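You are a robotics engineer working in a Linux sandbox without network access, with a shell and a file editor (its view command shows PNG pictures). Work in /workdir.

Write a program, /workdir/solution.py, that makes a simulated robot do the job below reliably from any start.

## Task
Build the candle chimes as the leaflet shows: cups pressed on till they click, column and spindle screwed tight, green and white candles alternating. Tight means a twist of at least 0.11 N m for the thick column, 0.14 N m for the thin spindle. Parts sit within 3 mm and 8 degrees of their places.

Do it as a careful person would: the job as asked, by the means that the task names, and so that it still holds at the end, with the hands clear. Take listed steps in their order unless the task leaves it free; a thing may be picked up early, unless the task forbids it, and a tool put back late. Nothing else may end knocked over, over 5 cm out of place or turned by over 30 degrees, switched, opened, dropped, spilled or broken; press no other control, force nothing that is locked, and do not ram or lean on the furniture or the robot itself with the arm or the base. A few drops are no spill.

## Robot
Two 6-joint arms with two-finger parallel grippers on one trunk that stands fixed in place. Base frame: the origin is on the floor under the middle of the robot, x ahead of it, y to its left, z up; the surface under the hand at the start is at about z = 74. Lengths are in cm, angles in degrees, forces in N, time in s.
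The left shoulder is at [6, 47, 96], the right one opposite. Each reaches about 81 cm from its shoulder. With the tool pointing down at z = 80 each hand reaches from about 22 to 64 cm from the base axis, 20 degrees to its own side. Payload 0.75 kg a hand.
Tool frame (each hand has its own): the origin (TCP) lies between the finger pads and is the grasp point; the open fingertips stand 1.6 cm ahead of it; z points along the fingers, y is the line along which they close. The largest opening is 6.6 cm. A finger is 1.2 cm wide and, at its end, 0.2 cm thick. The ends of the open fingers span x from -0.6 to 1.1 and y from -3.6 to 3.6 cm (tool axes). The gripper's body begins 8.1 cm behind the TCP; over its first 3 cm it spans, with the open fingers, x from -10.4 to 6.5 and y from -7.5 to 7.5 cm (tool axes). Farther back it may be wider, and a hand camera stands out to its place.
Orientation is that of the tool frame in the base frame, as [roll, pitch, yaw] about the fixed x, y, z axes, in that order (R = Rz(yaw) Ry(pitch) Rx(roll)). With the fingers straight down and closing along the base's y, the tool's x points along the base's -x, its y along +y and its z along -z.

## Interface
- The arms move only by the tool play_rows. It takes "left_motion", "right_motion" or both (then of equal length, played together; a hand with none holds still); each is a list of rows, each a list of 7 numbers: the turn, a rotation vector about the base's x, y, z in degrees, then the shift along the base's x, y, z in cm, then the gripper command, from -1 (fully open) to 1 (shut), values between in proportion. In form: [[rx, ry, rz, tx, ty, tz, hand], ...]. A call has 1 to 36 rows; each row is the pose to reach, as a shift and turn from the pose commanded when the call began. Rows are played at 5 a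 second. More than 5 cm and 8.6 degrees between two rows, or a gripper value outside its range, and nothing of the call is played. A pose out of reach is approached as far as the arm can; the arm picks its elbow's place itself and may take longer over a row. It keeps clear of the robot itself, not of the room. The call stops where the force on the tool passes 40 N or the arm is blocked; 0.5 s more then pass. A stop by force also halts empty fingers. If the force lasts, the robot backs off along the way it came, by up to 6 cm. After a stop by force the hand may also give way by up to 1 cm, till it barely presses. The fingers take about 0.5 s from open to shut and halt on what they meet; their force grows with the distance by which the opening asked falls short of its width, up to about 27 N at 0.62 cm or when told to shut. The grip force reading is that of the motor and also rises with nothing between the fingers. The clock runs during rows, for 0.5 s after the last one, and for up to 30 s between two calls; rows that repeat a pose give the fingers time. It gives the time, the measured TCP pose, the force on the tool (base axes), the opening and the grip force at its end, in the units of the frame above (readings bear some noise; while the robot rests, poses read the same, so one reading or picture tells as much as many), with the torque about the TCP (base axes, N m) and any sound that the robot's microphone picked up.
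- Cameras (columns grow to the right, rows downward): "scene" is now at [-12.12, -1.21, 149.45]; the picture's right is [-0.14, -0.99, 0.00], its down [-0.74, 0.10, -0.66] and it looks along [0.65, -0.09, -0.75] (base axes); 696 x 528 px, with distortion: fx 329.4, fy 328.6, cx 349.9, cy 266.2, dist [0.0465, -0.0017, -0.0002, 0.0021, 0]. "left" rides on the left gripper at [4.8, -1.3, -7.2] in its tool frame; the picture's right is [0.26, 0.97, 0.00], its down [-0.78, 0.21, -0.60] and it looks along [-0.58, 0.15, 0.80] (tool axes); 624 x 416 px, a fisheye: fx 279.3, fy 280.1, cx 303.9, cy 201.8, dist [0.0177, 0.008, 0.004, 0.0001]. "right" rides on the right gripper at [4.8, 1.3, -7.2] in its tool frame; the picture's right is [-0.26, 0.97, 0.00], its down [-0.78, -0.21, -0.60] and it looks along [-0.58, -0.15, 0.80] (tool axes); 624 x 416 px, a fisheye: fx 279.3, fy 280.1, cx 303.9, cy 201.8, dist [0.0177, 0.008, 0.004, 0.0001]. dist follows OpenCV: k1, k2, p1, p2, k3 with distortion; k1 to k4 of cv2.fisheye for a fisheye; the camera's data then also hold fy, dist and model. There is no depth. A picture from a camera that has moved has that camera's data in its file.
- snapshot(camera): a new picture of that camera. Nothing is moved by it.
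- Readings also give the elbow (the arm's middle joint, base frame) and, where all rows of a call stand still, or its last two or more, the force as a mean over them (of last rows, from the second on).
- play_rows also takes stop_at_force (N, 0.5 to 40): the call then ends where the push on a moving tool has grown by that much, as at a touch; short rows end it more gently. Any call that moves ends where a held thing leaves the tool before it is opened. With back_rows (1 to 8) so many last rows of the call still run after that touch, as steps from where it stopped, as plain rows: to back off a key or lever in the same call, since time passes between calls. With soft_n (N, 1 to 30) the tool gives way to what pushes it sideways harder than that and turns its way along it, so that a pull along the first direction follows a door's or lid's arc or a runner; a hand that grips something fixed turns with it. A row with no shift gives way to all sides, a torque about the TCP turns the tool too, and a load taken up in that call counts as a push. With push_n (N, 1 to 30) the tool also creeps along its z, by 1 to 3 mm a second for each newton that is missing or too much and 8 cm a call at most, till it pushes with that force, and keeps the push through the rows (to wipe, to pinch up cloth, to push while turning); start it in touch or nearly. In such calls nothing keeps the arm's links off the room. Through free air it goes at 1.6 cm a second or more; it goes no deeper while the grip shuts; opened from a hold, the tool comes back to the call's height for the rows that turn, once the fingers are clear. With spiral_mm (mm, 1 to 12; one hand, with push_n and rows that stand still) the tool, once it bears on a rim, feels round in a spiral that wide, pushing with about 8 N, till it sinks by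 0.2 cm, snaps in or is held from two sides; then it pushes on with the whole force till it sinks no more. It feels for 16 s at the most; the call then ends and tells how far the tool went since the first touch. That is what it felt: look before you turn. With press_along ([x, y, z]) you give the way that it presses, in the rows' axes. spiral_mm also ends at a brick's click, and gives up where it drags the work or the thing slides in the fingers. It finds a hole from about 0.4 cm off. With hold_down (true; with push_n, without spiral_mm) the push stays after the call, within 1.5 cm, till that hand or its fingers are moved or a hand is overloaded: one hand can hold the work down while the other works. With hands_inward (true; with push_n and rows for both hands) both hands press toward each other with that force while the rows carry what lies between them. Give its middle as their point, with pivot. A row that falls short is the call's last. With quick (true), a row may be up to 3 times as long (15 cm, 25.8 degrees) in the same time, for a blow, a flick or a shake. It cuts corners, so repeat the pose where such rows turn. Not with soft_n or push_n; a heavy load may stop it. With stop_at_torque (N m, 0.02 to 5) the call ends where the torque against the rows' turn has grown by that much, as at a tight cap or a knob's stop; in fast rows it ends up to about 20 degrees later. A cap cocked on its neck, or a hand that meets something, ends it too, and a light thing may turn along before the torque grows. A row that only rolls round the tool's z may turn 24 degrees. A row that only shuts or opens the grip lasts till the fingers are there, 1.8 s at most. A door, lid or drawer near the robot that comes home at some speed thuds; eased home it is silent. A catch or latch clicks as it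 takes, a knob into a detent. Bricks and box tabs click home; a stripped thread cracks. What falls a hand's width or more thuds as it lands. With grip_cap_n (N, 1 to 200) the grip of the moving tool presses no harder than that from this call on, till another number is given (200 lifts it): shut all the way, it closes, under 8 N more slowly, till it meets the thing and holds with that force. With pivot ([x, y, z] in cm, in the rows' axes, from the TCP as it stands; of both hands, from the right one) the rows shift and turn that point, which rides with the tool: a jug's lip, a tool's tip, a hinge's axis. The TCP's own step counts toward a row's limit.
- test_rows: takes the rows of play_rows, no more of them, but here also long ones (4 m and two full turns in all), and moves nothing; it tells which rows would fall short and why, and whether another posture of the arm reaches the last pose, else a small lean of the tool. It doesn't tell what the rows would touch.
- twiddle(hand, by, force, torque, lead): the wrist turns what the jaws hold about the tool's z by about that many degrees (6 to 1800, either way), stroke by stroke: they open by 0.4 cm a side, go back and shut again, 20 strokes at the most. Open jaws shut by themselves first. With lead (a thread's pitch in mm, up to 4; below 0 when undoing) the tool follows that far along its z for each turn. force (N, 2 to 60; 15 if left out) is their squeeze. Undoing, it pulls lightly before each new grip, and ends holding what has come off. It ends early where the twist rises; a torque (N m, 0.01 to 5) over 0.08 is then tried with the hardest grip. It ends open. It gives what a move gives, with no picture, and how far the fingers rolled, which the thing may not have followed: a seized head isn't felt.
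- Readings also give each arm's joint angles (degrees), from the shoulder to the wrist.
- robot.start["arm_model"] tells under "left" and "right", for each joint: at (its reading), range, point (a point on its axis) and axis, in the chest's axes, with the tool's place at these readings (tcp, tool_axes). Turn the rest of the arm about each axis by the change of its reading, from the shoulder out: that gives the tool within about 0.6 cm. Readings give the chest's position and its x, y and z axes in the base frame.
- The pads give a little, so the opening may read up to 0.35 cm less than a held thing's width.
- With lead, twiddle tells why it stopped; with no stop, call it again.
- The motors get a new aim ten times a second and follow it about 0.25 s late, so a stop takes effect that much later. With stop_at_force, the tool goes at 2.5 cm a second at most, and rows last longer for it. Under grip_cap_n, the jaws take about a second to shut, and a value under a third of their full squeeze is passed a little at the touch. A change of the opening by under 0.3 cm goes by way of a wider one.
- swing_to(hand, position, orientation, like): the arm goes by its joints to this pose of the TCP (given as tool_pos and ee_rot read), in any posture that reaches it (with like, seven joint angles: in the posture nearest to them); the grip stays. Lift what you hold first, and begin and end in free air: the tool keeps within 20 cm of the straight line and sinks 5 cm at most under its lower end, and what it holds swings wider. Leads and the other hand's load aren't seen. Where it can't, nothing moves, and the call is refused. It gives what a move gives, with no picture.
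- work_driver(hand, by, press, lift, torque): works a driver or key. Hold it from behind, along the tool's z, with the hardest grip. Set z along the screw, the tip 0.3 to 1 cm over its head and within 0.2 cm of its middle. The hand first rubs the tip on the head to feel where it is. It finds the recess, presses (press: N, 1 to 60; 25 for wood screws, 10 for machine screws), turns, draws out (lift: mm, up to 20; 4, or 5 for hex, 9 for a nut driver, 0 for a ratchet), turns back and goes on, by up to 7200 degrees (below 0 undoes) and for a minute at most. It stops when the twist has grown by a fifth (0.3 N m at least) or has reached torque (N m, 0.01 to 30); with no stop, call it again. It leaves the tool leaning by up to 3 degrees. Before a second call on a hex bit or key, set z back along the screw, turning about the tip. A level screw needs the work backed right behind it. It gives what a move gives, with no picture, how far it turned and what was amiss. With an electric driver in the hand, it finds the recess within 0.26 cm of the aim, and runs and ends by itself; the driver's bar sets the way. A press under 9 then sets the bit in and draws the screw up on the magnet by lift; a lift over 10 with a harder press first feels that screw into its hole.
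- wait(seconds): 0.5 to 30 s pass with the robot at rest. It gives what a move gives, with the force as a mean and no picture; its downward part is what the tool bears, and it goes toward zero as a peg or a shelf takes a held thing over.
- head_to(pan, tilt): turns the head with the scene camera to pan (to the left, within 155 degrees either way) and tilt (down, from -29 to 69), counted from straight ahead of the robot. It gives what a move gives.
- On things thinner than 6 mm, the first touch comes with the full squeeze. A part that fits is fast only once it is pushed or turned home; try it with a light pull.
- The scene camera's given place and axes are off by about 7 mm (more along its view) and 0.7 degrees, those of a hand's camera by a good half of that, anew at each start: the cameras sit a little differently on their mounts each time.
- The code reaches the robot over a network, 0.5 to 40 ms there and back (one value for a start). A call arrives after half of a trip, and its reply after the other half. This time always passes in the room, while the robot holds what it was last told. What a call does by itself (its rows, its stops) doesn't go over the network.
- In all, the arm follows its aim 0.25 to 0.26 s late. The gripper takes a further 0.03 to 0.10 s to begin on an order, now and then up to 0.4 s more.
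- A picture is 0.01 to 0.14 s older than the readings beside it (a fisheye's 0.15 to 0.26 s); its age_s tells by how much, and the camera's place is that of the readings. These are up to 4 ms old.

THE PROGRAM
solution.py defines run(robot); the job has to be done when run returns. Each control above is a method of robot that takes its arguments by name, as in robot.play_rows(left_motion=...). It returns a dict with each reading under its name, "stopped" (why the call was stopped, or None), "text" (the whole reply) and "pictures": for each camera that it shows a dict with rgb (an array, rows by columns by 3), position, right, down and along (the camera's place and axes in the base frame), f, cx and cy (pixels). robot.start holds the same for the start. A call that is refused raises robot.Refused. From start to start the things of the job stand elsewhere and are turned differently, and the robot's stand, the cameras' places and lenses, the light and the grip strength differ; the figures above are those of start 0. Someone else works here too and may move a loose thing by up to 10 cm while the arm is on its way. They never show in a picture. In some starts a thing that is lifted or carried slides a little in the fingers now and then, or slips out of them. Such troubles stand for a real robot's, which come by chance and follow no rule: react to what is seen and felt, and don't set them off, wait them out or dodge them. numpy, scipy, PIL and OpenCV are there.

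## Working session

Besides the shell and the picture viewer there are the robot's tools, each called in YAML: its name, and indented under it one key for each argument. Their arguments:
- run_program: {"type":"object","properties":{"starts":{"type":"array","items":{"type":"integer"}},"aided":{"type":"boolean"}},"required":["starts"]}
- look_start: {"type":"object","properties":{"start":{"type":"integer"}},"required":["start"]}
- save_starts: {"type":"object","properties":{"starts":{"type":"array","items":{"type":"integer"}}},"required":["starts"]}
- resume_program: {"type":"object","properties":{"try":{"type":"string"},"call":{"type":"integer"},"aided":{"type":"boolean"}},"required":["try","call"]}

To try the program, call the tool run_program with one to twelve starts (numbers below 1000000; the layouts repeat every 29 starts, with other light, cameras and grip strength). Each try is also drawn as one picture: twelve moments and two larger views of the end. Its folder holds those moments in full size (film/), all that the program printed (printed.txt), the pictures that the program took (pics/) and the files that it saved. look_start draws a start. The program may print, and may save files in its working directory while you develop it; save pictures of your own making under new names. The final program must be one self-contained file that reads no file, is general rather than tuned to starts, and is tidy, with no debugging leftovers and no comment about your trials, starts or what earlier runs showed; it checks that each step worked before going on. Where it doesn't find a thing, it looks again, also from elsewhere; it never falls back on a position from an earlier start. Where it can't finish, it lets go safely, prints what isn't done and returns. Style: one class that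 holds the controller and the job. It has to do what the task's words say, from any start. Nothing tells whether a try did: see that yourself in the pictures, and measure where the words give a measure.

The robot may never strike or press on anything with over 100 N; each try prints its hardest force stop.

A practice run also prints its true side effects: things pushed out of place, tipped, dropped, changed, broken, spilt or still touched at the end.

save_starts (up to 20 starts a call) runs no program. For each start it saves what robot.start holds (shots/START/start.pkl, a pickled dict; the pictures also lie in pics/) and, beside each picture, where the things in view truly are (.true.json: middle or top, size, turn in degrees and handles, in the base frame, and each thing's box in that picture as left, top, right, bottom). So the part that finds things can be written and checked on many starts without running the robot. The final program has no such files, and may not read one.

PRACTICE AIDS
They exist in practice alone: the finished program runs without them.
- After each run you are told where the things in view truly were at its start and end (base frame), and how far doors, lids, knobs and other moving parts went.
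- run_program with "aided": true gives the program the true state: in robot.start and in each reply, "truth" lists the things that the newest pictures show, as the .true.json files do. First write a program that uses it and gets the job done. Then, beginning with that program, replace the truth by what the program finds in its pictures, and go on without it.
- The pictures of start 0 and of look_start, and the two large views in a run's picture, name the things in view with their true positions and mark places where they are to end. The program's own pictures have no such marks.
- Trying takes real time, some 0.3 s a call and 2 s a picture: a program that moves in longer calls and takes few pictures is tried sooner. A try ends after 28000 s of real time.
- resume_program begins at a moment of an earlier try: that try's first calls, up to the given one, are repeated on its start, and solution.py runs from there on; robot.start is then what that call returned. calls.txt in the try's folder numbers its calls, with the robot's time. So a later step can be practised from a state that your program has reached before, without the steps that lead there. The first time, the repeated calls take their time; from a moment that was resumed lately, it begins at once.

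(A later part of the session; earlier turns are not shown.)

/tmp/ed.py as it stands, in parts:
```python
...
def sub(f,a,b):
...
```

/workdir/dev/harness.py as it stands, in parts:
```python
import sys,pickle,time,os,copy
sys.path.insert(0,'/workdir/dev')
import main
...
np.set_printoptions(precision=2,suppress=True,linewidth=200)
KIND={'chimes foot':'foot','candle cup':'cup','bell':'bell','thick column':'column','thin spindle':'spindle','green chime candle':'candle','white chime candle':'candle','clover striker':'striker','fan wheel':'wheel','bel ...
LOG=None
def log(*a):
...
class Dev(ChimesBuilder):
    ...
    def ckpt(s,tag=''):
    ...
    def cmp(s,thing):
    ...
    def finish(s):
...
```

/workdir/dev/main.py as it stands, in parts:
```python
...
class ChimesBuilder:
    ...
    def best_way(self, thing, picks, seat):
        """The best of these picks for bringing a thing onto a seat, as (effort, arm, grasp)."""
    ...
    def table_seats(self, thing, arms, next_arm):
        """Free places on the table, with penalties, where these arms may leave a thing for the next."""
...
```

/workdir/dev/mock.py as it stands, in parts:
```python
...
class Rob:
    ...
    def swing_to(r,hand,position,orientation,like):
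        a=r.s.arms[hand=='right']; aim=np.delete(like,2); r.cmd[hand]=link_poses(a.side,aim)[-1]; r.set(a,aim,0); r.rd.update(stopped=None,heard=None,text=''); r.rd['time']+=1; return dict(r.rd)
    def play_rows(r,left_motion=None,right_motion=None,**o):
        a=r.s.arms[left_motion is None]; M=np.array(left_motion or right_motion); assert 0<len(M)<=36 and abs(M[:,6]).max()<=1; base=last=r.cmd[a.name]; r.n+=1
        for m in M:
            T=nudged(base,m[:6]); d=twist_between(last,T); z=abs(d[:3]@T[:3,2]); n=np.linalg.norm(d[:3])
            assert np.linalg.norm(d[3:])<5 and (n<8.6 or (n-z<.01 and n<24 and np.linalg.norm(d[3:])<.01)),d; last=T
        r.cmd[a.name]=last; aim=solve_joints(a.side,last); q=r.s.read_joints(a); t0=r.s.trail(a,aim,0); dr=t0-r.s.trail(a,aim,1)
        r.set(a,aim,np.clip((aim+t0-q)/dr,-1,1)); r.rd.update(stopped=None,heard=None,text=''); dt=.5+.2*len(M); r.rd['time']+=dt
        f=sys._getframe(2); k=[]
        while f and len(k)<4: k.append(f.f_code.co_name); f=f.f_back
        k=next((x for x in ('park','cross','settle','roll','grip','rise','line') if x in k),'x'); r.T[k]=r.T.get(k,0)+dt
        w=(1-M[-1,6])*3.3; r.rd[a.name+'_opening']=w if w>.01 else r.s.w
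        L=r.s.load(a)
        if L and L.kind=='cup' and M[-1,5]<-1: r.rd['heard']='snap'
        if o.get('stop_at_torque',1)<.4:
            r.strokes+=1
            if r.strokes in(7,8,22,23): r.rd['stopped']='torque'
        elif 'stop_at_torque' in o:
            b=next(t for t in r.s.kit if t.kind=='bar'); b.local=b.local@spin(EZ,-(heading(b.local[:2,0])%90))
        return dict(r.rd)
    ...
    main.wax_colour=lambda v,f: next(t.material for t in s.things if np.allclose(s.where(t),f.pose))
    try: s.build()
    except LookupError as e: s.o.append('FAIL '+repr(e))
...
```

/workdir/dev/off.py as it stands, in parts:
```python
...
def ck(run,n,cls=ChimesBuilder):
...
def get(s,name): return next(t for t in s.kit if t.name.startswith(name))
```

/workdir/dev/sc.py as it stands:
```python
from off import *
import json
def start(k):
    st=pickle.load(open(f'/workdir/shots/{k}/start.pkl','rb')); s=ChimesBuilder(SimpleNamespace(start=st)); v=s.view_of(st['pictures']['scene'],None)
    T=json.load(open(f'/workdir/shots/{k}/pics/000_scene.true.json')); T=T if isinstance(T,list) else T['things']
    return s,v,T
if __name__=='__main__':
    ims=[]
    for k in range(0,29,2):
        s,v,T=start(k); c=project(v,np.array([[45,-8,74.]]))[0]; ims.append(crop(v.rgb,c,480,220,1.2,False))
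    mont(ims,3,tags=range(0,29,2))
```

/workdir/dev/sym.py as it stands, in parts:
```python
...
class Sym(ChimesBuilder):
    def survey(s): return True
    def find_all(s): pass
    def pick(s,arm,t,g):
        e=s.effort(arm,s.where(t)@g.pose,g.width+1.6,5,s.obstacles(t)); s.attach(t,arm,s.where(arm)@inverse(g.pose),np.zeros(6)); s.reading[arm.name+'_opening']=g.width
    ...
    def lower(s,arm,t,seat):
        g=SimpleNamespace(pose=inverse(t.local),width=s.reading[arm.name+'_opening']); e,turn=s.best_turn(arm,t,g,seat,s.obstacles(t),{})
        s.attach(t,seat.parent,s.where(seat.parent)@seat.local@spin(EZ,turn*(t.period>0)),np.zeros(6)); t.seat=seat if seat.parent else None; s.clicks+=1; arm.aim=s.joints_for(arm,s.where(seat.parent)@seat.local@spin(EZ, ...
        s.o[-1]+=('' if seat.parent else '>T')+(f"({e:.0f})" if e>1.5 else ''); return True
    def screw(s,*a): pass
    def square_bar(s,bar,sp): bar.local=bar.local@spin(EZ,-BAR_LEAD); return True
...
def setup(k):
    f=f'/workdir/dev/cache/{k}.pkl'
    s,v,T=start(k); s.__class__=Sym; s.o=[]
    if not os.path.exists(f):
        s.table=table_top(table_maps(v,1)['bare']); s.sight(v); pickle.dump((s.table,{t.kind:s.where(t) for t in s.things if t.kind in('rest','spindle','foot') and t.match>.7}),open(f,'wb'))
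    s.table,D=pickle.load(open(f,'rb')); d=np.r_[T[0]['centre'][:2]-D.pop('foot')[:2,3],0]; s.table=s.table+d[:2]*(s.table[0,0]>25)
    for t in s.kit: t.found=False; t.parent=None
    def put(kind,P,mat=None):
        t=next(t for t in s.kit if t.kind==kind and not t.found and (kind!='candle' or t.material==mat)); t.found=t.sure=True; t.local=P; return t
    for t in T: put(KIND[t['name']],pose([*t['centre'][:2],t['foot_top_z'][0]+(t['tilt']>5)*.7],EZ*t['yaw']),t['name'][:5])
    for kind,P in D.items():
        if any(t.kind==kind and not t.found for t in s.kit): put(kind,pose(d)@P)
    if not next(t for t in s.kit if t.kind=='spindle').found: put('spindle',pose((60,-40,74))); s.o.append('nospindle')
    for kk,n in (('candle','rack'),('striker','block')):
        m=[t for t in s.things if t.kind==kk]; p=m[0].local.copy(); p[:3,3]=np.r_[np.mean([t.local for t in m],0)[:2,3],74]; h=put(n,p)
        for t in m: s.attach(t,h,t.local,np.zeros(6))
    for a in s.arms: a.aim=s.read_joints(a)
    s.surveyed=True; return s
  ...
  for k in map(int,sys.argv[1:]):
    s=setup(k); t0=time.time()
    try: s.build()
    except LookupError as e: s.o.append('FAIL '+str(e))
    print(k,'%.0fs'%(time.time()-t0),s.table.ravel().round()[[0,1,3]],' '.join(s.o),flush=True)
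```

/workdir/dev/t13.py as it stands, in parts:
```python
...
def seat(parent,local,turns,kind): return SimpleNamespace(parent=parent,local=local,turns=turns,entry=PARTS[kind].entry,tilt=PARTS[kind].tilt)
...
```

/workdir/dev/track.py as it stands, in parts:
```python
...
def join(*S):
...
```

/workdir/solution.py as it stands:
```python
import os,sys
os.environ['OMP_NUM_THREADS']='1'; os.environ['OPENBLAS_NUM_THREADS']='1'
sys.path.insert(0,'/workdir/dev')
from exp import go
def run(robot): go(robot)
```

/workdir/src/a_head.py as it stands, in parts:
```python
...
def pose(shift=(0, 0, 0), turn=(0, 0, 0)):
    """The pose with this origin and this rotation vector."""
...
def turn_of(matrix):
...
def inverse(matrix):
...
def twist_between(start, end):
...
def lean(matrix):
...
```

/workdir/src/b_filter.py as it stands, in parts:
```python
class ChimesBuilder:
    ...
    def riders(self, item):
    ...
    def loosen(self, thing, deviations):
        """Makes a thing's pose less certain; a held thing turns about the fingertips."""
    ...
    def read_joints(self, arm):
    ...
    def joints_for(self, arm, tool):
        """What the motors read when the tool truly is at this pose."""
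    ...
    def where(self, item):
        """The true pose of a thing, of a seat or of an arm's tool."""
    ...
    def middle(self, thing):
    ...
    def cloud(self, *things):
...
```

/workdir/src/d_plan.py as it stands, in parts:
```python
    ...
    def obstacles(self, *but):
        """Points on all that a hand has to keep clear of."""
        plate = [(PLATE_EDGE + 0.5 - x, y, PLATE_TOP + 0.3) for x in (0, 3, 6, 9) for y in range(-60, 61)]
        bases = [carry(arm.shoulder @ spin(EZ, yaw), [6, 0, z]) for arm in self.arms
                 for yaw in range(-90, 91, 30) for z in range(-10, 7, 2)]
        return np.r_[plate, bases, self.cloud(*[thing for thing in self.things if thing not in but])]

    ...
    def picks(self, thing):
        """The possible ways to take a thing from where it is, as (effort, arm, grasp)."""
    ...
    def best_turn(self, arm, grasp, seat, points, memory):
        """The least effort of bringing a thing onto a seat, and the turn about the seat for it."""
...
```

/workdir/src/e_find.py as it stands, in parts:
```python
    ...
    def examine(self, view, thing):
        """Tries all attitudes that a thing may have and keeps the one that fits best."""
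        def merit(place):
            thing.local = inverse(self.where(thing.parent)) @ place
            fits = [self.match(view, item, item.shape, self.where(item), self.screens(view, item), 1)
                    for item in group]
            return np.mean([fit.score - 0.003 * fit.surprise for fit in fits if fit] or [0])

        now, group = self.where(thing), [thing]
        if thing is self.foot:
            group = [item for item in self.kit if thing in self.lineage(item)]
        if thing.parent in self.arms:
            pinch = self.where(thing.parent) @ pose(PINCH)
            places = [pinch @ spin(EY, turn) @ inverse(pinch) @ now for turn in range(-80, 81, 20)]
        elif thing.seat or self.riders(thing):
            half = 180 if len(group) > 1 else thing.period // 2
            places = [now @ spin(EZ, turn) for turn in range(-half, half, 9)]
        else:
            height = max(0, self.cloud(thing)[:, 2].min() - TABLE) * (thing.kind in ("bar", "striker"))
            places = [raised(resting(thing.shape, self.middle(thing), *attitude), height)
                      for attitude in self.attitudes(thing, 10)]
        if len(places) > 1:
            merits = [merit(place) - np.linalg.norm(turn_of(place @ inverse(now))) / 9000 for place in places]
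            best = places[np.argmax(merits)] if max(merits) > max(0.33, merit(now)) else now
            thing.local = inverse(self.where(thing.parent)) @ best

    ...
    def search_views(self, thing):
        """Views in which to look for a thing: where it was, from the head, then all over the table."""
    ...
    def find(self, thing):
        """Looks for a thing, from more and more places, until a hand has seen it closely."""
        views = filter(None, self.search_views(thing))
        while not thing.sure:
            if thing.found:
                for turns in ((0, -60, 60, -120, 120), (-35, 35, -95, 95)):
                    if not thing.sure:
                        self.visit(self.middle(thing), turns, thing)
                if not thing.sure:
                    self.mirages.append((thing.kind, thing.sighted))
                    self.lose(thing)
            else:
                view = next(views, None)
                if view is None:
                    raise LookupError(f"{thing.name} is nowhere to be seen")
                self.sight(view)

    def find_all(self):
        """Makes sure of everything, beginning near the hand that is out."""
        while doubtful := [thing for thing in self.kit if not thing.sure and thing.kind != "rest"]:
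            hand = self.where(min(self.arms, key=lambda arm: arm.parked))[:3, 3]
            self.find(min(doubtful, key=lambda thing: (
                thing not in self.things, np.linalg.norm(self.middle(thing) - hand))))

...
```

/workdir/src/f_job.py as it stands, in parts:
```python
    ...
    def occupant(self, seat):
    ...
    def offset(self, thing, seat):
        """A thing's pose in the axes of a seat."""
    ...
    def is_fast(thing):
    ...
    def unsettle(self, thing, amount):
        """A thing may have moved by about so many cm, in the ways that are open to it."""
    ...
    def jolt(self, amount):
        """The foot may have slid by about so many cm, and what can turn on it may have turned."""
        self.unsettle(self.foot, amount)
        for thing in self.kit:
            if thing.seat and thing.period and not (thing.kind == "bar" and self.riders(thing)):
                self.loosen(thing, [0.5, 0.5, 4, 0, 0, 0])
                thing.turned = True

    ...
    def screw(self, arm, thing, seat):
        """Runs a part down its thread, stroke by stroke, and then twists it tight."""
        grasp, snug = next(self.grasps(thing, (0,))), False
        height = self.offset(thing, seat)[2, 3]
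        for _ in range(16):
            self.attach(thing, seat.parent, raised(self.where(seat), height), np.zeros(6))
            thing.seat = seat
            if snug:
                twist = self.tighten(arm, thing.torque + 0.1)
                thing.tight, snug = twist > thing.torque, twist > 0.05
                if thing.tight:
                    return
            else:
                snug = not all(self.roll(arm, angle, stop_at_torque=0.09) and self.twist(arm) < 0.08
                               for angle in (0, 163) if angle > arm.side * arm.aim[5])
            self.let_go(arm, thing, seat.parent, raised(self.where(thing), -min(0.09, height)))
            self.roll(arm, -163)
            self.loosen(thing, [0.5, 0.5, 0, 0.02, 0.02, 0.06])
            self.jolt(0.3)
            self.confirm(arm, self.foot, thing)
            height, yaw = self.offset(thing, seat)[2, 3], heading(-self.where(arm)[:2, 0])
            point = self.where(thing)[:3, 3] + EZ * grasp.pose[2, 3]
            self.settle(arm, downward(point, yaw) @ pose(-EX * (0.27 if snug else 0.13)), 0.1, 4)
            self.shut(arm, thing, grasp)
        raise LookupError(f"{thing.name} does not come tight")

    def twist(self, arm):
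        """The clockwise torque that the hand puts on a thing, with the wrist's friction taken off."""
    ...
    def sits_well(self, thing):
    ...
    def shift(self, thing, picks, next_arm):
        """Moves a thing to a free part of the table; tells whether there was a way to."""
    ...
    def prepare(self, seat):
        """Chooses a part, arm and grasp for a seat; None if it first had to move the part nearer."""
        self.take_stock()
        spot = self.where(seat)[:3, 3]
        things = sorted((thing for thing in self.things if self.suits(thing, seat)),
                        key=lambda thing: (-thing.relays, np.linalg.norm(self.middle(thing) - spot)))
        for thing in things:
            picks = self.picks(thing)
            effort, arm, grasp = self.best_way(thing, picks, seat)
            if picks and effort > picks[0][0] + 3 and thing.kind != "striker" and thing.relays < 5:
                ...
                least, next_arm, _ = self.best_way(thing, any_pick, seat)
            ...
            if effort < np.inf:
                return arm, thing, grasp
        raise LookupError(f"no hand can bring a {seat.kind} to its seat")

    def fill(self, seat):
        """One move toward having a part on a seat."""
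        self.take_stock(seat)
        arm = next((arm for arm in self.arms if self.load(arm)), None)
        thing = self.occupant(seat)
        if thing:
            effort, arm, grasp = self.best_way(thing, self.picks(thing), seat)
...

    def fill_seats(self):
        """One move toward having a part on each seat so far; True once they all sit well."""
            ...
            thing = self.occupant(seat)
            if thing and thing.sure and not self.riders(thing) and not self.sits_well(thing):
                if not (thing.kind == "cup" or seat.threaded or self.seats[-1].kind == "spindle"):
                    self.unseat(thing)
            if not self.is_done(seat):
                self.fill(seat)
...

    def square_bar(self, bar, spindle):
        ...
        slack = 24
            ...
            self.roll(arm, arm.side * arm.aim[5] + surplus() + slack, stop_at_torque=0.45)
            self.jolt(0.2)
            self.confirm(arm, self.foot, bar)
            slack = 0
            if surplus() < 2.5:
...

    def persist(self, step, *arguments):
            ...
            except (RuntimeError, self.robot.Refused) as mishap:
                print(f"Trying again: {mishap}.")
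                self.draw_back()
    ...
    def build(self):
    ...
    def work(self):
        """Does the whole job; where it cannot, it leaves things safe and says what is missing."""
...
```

```bash
cd /workdir; export OMP_NUM_THREADS=1; cat > /tmp/e.py <<'E'
import sys; sys.path.insert(0,'/workdir/dev')
from ed import *
sub('f_job.py','''            if thing and thing.sure and not self.riders(thing) and not self.sits_well(thing):
                if not (thing.kind == "cup" or seat.threaded or self.seats[-1].kind == "spindle"):
                    self.unseat(thing)
''','''            if thing and thing.sure and not (self.is_fast(thing) or self.riders(thing) or self.sits_well(thing)):
                self.unseat(thing)
''')
sub('d_plan.py','''        return np.r_[plate, bases, self.cloud(*[thing for thing in self.things if thing not in but])]''',
'''        things = [thing for thing in self.kit if (thing.found or self.riders(thing)) and thing not in but]
        return np.r_[plate, bases, self.cloud(*things)]''')
sub('f_job.py','''        self.unsettle(self.foot, amount)
        for thing in self.kit:''','''        self.loosen(self.foot, [0, 0, 18 * amount, amount, amount, 0])
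        for thing in self.kit:''')
sub('f_job.py','''            self.jolt(0.2)
''','''            self.jolt(0.2)
            self.foot.turned = True
''')
sub('e_find.py','half = 180 if len(group) > 1 else','half = 180 if len(group) > 1 and not thing.sure else')
sub('e_find.py','''            merits = [merit(place) - np.linalg.norm(turn_of(place @ inverse(now))) / 9000 for place in places]
''','''            turns = np.array([np.linalg.norm(turn_of(place @ inverse(now))) for place in places])
            merits = [merit(place) for place in places] - turns / (1500 if thing.sure else 9000)
''')
sub('f_job.py','''            self.roll(arm, -163)
''','''            arm.opening = 4.6
            self.roll(arm, -163)
''')
sub('e_find.py','''        views = filter(None, self.search_views(thing))
''','''        views, self.mirages = filter(None, self.search_views(thing)), []
''')
sub('e_find.py','thing not in self.things, np.linalg','(thing not in self.things) * (1 + thing.found), np.linalg')
sub('f_job.py','''                return arm, thing, grasp
''','''                return arm, thing, grasp
        neighbours = [(np.linalg.norm(self.middle(item) - self.middle(thing)), item) for thing in things
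                      for item in self.things if item.entry and not item.parent and item not in things]
        for distance, item in sorted(neighbours, key=lambda pair: pair[0]):
            if distance < 14 and item.relays < 2 and (picks := self.picks(item)):
                item.relays += 1
                if self.shift(item, picks, picks[0][1]):
                    return None
''')
E
python3 /tmp/e.py; sh dev/build.sh
cat > dev/run.py <<'E'
from harness import *
import traceback
class R(Dev):
    def note_(s,*a):
        log(s.robot.n,'##',*a,'t=%.0f'%s.reading['time'])
    def persist(s,step,*a):
        s.__dict__.setdefault('done',0); k=s.k; s.k+=1
        if k<s.done: return
        try: super().persist(step,*a)
        except (IndexError,KeyError): print(traceback.format_exc()); raise
        s.done+=1; tag=s.seats[-1].kind if step.__name__=='fill_seats' else step.__name__; s.ckpt(tag)
        s.brief.append('%d:%s'%(s.robot.n,tag))
        if s.k==s.stop: raise KeyboardInterrupt
    def mount(s,*a,**k):
        s.km+=1
        if s.km>len(s.seats): return super().mount(*a,**k)
        s.persist(s.fill_seats); return s.occupant(s.seats[s.km-1])
    def sight(s,v):
        t0=time.process_time(); b=[t.name for t in s.kit if t.found]; super().sight(v); new=[t for t in s.kit if t.found and t.name not in b]
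        if new or time.process_time()-t0>.2: s.note_('sight %.0fs'%(time.process_time()-t0),' '.join('%s%s%.0f'%(t.kind,s.middle(t)[:2].round(),lean(s.where(t))) for t in new))
    def lose(s,t): s.note_('lose',s.cmp(t)); super().lose(t)
    def unseat(s,t): say('unseat',t.name); s.note_('unseat',s.cmp(t)); super().unseat(t)
    def take(s,arm,t,g):
        s.ckpt('take'); s.note_('take',arm.name,t.name,'tilt',g.tilt,'w',g.width,s.joints_for(arm,s.where(t)@g.pose)); super().take(arm,t,g); s.note_('taken',s.reading[arm.name+'_opening'],twist_between(inverse(g.pose),t.local)); s.g=g
    def pick(s,arm,t,g):
        super().pick(arm,t,g); s.note_('picked',s.reading[arm.name+'_opening'],twist_between(inverse(g.pose),t.local))
    def lower(s,arm,t,seat):
        s.note_('lower',t.name,'on',seat.parent.name if seat.parent else seat.local[:2,3]); r=super().lower(arm,t,seat); s.note_('lowered',r,s.offset(t,seat)[:3,3],'F',s.reading[arm.name+'_force'],s.read_joints(arm)); return r
    def misfit(s,arm,t,seat,a):
        r=super().misfit(arm,t,seat,a); log(s.robot.n,'  misfit',np.array(r),'lean %.0f'%lean(t.local),s.reading[arm.name+'_force']); return r
    def leave(s,arm,t,seat):
        r=super().leave(arm,t,seat); s.note_('left',s.offset(t,seat)[:3,3],s.cmp(t)); return r
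    def yaws(s):
        T={t['name']:t['yaw'] for t in s.robot.truth or []}; return [T.get(x) for x in('chimes foot','thick column','bell bar','thin spindle')]
    def let_go(s,arm,t,*a):
        super().let_go(arm,t,*a)
        if t.tight: s.note_('released',s.yaws())
    def tighten(s,arm,e):
        r=super().tighten(arm,e); s.note_('tighten %.2f'%r); s.tw.append(round(float(r),2)); return r
    def roll(s,arm,a,**k):
        r=super().roll(arm,a,**k)
        if k or not arm.opening: s.note_('roll',*k.values(),r,'q6 %.0f'%s.read_joints(arm)[5],'tw %.2f'%s.twist(arm),s.reading[arm.name+'_opening'],s.yaws())
        return r
    def settle(s,arm,goal,*a,**k):
        n=s.robot.n; super().settle(arm,goal,*a,**k); log(s.robot.n,'  settle',s.robot.n-n,twist_between(s.where(arm),goal))
def say(*a):
    log(CUR[0].robot.n,'##','SAY',*a); CUR.append(0)
    if len(CUR)<7 or not a[0].startswith('Try'): print(CUR[0].robot.n,*[x.replace('Trying again: ','')[:70] for x in a])
main.print=say; CUR=[]
def go(robot,ck=None,stop=None,limit=2000,cls=R):
    cv2.setNumThreads(1); s=cls(robot,ck); s.robot.limit=limit; CUR.append(s); s.k=s.km=0; s.stop=stop; s.brief=[]; s.tw=[]; s.robot.loud=False
    try: s.work()
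    except KeyboardInterrupt: pass
    except Exception: print(s.robot.n,''.join(traceback.format_exc().splitlines(True)[-7:]))
    finally: print(' '.join(s.brief[-2:]),s.tw,'cpu %.0f'%time.process_time()); s.finish()
E
python3 - <<'E'
p='/workdir/dev/sym.py'; s=open(p).read()
s=s.replace("s.best_turn(arm,t,g,","s.best_turn(arm,g,").replace("def screw(s,*a): pass","def screw(s,a,t,seat): t.tight=True")
s=s.replace("s.obstacles(t),{})\n","s.obstacles(t),{})\n        if e==np.inf: s.o[-1]+='X'; return False\n")
s=s.replace(" and t.match>.7","")
s=s.replace("s=setup(k); t0=time.time()","""s=setup(k%29); t0=time.time(); rng=np.random.default_rng(k)
    if k>28:
        for a in s.arms: s.errors[a.slots]=rng.normal(0,1,30).clip(-1.7,1.7)*a.deviations*.8""")
s=s.replace("s.table.ravel().round()[[0,1,3]],","")
open(p,'w').write(s)
p='/workdir/dev/mock.py'; s=open(p).read()
s=s.replace("if r.strokes in(7,8,22,23): r.rd['stopped']='torque'","if r.strokes in(7,22): r.rd['stopped']='torque'")
s=s.replace("        return dict(r.rd)\n    def snapshot","        r.rd[a.name+'_ft_torque']=[0,0,.4*(sys._getframe(3).f_code.co_name=='tighten')]\n        return dict(r.rd)\n    def snapshot")
s=s.replace("try: s.build()","try: s.work()")
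open(p,'w').write(s)
E
mv dev/cache dev/cache_old; mkdir dev/cache; (time python3 dev/mock.py 19) 2>&1 | tail -12 & (time python3 dev/sym.py 25 9 48 54) 2>&1 | tail; wait
```

```text
The chimes are built.
19 52s sim 808 calls 531 {'park': 118, 'cross': 261, 'line': 104, 'settle': 71, 'grip': 84, 'rise': 76, 'x': 4, 'roll': 87} cupL10 fooR30 cupL0 cupL10 cupL0 cupL-15 spiR47 colL0 barR20 spiL0 belR0 belL20 belR10 canL30 canR20 canL40 canL30 canL30 wheR30 strR25 strR37

real	0m59.256s
user	0m57.023s
sys	0m0.121s
25 20s nospindle colL0>T barL10>T FOOTR30>[38.  3.] cupL20 cupL10 cupL0 cupL-15 spiR47p>T colL0 barL0 spiL0 belR20 belR30 canL10 canL20 canL10 canL30(2) wheR-15 strR37p strR25p FAIL too many mishaps
9 23s cupR0>T FOOTR20>[38.  4.] cupL20 cupR10 cupL0 cupL0 spiR40p>T colL0 barR30(2) spiL0 belR40 belR-30(2) canL40(3) canL10 canL20 canL20 wheR20 strR25p strR37p FAIL too many mishaps
48 24s cupL10>T FOOTR30>[38.  4.] cupL0 cupL0 cupL10 cupL-15 spiR40>T(2) colL0 barR20(2) spiL0 belR0>T belL20 belR10 canL30 canL30 canL40(4) canL30>T canR20 wheR-15 strR25 strR40[2](2) FAIL too many mishaps
54 19s nospindle colL0>T barL10>T FOOTR30>[38.  3.] cupL20 cupL10 cupL0 cupL-15 spiR47p>T colL0 barL0 spiL0 belR20 belR30 canL10 canL20 canL10 canL30 wheR-15 strR37p strR25p FAIL too many mishaps

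real	1m38.159s
user	1m34.994s
sys	0m0.151s
```

```bash
cd /workdir; export OMP_NUM_THREADS=1; python3 - <<'E'
p='/workdir/dev/sym.py'; s=open(p).read()
s=s.replace("def find_all(s): pass","def find_all(s):\n        for t in s.kit: t.sure=True").replace("pose((60,-40,74))","pose((71.8,-19.6,74) if k==25 else (60,-40,74))")
open(p,'w').write(s)
E
python3 dev/sym.py $(seq 29 43) > /tmp/s1 2>&1 & python3 dev/sym.py $(seq 44 57) > /tmp/s2 2>&1; wait; cat /tmp/s1 /tmp/s2 | sed -E 's/ (cup|bel|can|col|spi|bar|whe|str)[LR][0-9]+( |$)/ /g;s/ (cup|bel|can|col|spi|bar|whe|str)[LR][0-9]+( |$)/ /g;s/ (cup|bel|can|col|spi|bar|whe|str)[LR][0-9]+( |$)/ /g;s/ (cup|bel|can|col|spi|bar|whe|str)[LR][0-9]+( |$)/ /g;s/ (cup|bel|can|col|spi|bar|whe|str)[LR][0-9]+( |$)/ /g'
```

```text
29 20s cupL0>T FOOTR0>[32.  2.] cupL47>T barR25p belR0(2) belR-15 
30 26s cupL0>T belR0>T FOOTR0>[33.  2.] cupR47[6]>T colL20>T belR0>T strR25p strR31p
31 21s cupR20>T FOOTR0>[31. -3.] FOOTR0>[31.  2.] colL30>T belR0(2) 
32 22s cupR0>T cupL0>T barL10>T FOOTR10>[34.  3.] belR0>T 
33 19s colL0>T FOOTR0>[32.  2.] spiR-15>T barR-15 strR30(2) 
34 13s spiL0>T belR10>T FOOTR30>[34.  3.] belR0>T belL10[3] 
35 14s FOOTR10>[33.  2.] cupL43[4]>T spiR-30>T belR20>T belL20[2] wheR-15 
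36 12s FOOTL0>[32.  2.] barL31p[2] belR0>T belL20[3] 
37 20s cupR0>T colL10>T spiL20>T FOOTR0>[33.  2.] cupR-15 cupR-15 belR0>T belL20[2] canL30(2) wheR-15 
38 15s cupR0>T FOOTR20>[38.  4.] spiR40p>T barR30(2) belR-30(2) canL0(4) strR25p strR37p
39 13s cupL0>T FOOTR10>[33.  2.] cupL-15 spiR-30>T strR30(2) 
40 17s cupL0>T cupL0>T belL0>T FOOTR10>[34.  3.] barR7p 
41 13s spiL10>T FOOTR10>[31.  2.] cupL-15 belR0(2) canL47>T 
42 12s cupR0>T barL10>T FOOTR30>[34.  3.] belR-15>T 
43 12s FOOTR20>[35.  3.] cupL47>T barR0(2) belR0>T wheR-15 
44 17s cupR0>T colL0>T FOOTR30>[31.  1.] barR0(2) canL10(2) strR30(2)
Traceback (most recent call last):
  File "/workdir/dev/main.py", line 1801, in persist
    if step(*arguments):
       ~~~~^^^^^^^^^^^^
  File "/workdir/dev/main.py", line 1718, in prepare
    raise LookupError(f"no hand can bring a {seat.kind} to its seat")
LookupError: no hand can bring a spindle to its seat

During handling of the above exception, another exception occurred:

Traceback (most recent call last):
  File "/workdir/dev/sym.py", line 47, in <module>
    try: s.build()
         ~~~~~~~^^
  File "/workdir/dev/main.py", line 1832, in build
    self.persist(self.prepare, self.new_seat("spindle", foot, EZ * 8.2))
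    ~~~~~~~~~~~~^^^^^^^^^^^^^^^^^^^^^^^^^^^^^^^^^^^^^^^^^^^^^^^^^^^^^^^^
  File "/workdir/dev/main.py", line 1803, in persist
    except (RuntimeError, self.robot.Refused) as mishap:
                          ^^^^^^^^^^^^^^^^^^
AttributeError: 'types.SimpleNamespace' object has no attribute 'Refused'
```

```bash
cd /workdir; export OMP_NUM_THREADS=1; sed -i 's/SimpleNamespace(start=st)/SimpleNamespace(start=st,Refused=OSError)/' dev/sc.py; cat > dev/symf.sh <<'E'
python3 -c "
import sys,re
for l in sys.stdin: print(*[w for w in l.split() if not re.fullmatch(r'[a-z]{3}[LR]\d+',w)])"
E
python3 dev/sym.py $(seq 46 57) > /tmp/s2 2>&1 & cat > /tmp/t.py <<'E'
import sys; sys.path.insert(0,'/workdir/dev')
from sym import *
k=45; s=setup(k%29); rng=np.random.default_rng(k)
for a in s.arms: s.errors[a.slots]=rng.normal(0,1,30).clip(-1.7,1.7)*a.deviations*.8
try: s.build()
except LookupError as e: print(s.o,e)
t=get(s,'spindle'); print(s.middle(t),[(x.name,s.middle(x)[:2].round()) for x in s.things if x.parent is None])
p=s.picks(t); print([(round(e,1),a.name[0],g.tilt,g.width) for e,a,g in p[:6]])
for n in s.arms: print([(round(pe,1),se.local[:2,3],round(s.best_way(t,p,se)[0],1)) for pe,se in s.table_seats(t,[s.arms[1]],n)])
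print(ck('032_start45',233).middle(get(ck('032_start45',233),'spindle')))
E
python3 /tmp/t.py; wait; cat /tmp/s2 | sh dev/symf.sh
```

```text
['cupL0>T', 'FOOTR0>[31.  2.]', 'cupL0', 'cupL0', 'cupL0', 'cupL10', 'belR40>T'] no hand can bring a spindle to its seat
[73.    0.47 78.27] [('foot 1', array([31.,  2.])), ('column 1', array([43., 34.])), ('bar 1', array([ 24., -23.])), ('spindle 1', array([73.,  0.])), ('bell 1', array([ 51., -12.])), ('bell 2', array([ 34., -32.])), ('wheel 1', array([ 55., -52.])), ('rack 1', array([63., 14.])), ('block 1', array([ 51., -32.])), ('rest 1', array([ 40., -27.]))]
[]
[(np.float64(3.4), array([27., 14.]), inf), (np.float64(4.1), array([31., 16.]), inf), (np.float64(4.2), array([39., 12.]), inf), (np.float64(4.3), array([27., 18.]), inf), (np.float64(4.4), array([35., 14.]), inf), (np.float64(4.9), array([43., 10.]), inf)]
[(np.float64(0.9), array([ 43., -16.]), inf), (np.float64(0.9), array([ 39., -12.]), inf), (np.float64(1.0), array([ 39., -16.]), inf), (np.float64(1.0), array([ 47., -20.]), inf), (np.float64(1.0), array([ 35., -14.]), inf), (np.float64(1.1), array([ 33., -18.]), inf)]
[56.28  6.39 78.27]
46 15s FOOTR10>[31. 0.] cupL30[2] canL30(2)
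47 12s FOOTR0>[31. 0.] colL-15>T belR-30 strR20(2)
48 18s cupL10>T FOOTR30>[38. 4.] cupL-15 spiR40>T(2) barR20(2) belR0>T canL40(4) canL30>T wheR-15 strR40[2](2)
49 18s belR0>T FOOTL10>[33. 2.] cupL-15 cupL-15 spiR-30>T barL-41p belR0(2) wheR-15 strR25p
50 20s cupR10>T FOOTR0>[31. -6.] cupR0>T FOOTR0>[31. 2.] strR30(2)
51 25s cupR0>T FOOTR10>[31. 2.] barR7p belR10>T belR0(2)
52 17s cupR0>T FOOTL0>[32. 4.]
53 21s cupL0>T FOOTL30>[34. 4.] spiR40p>T colL20>T barR30(2) canL10(2) strR40(2)
54 21s nospindle colL0>T barL10>T FOOTR30>[38. 3.] cupL-15 spiR-41p>T wheR-15 strR37p strR25p
55 18s spiL0>T belL0>T FOOTL30>[34. 3.] colL30>T barR10(2) wheR-15
56 18s cupL0>T cupL0>T FOOTL30>[32. 4.] cupL40>T spiR0(2) strR25p strR37p
57 18s FOOTR0>[31. 2.] colL30>T
```

```bash
cd /workdir; rm -r dev/cache; mv dev/cache_old dev/cache; sed -i 's/from exp import go/from run import go/' solution.py; free -m
```

```text
               total        used        free      shared  buff/cache   available
Mem:            3984         354        3566          13         290        3630
Swap:              0           0           0
```

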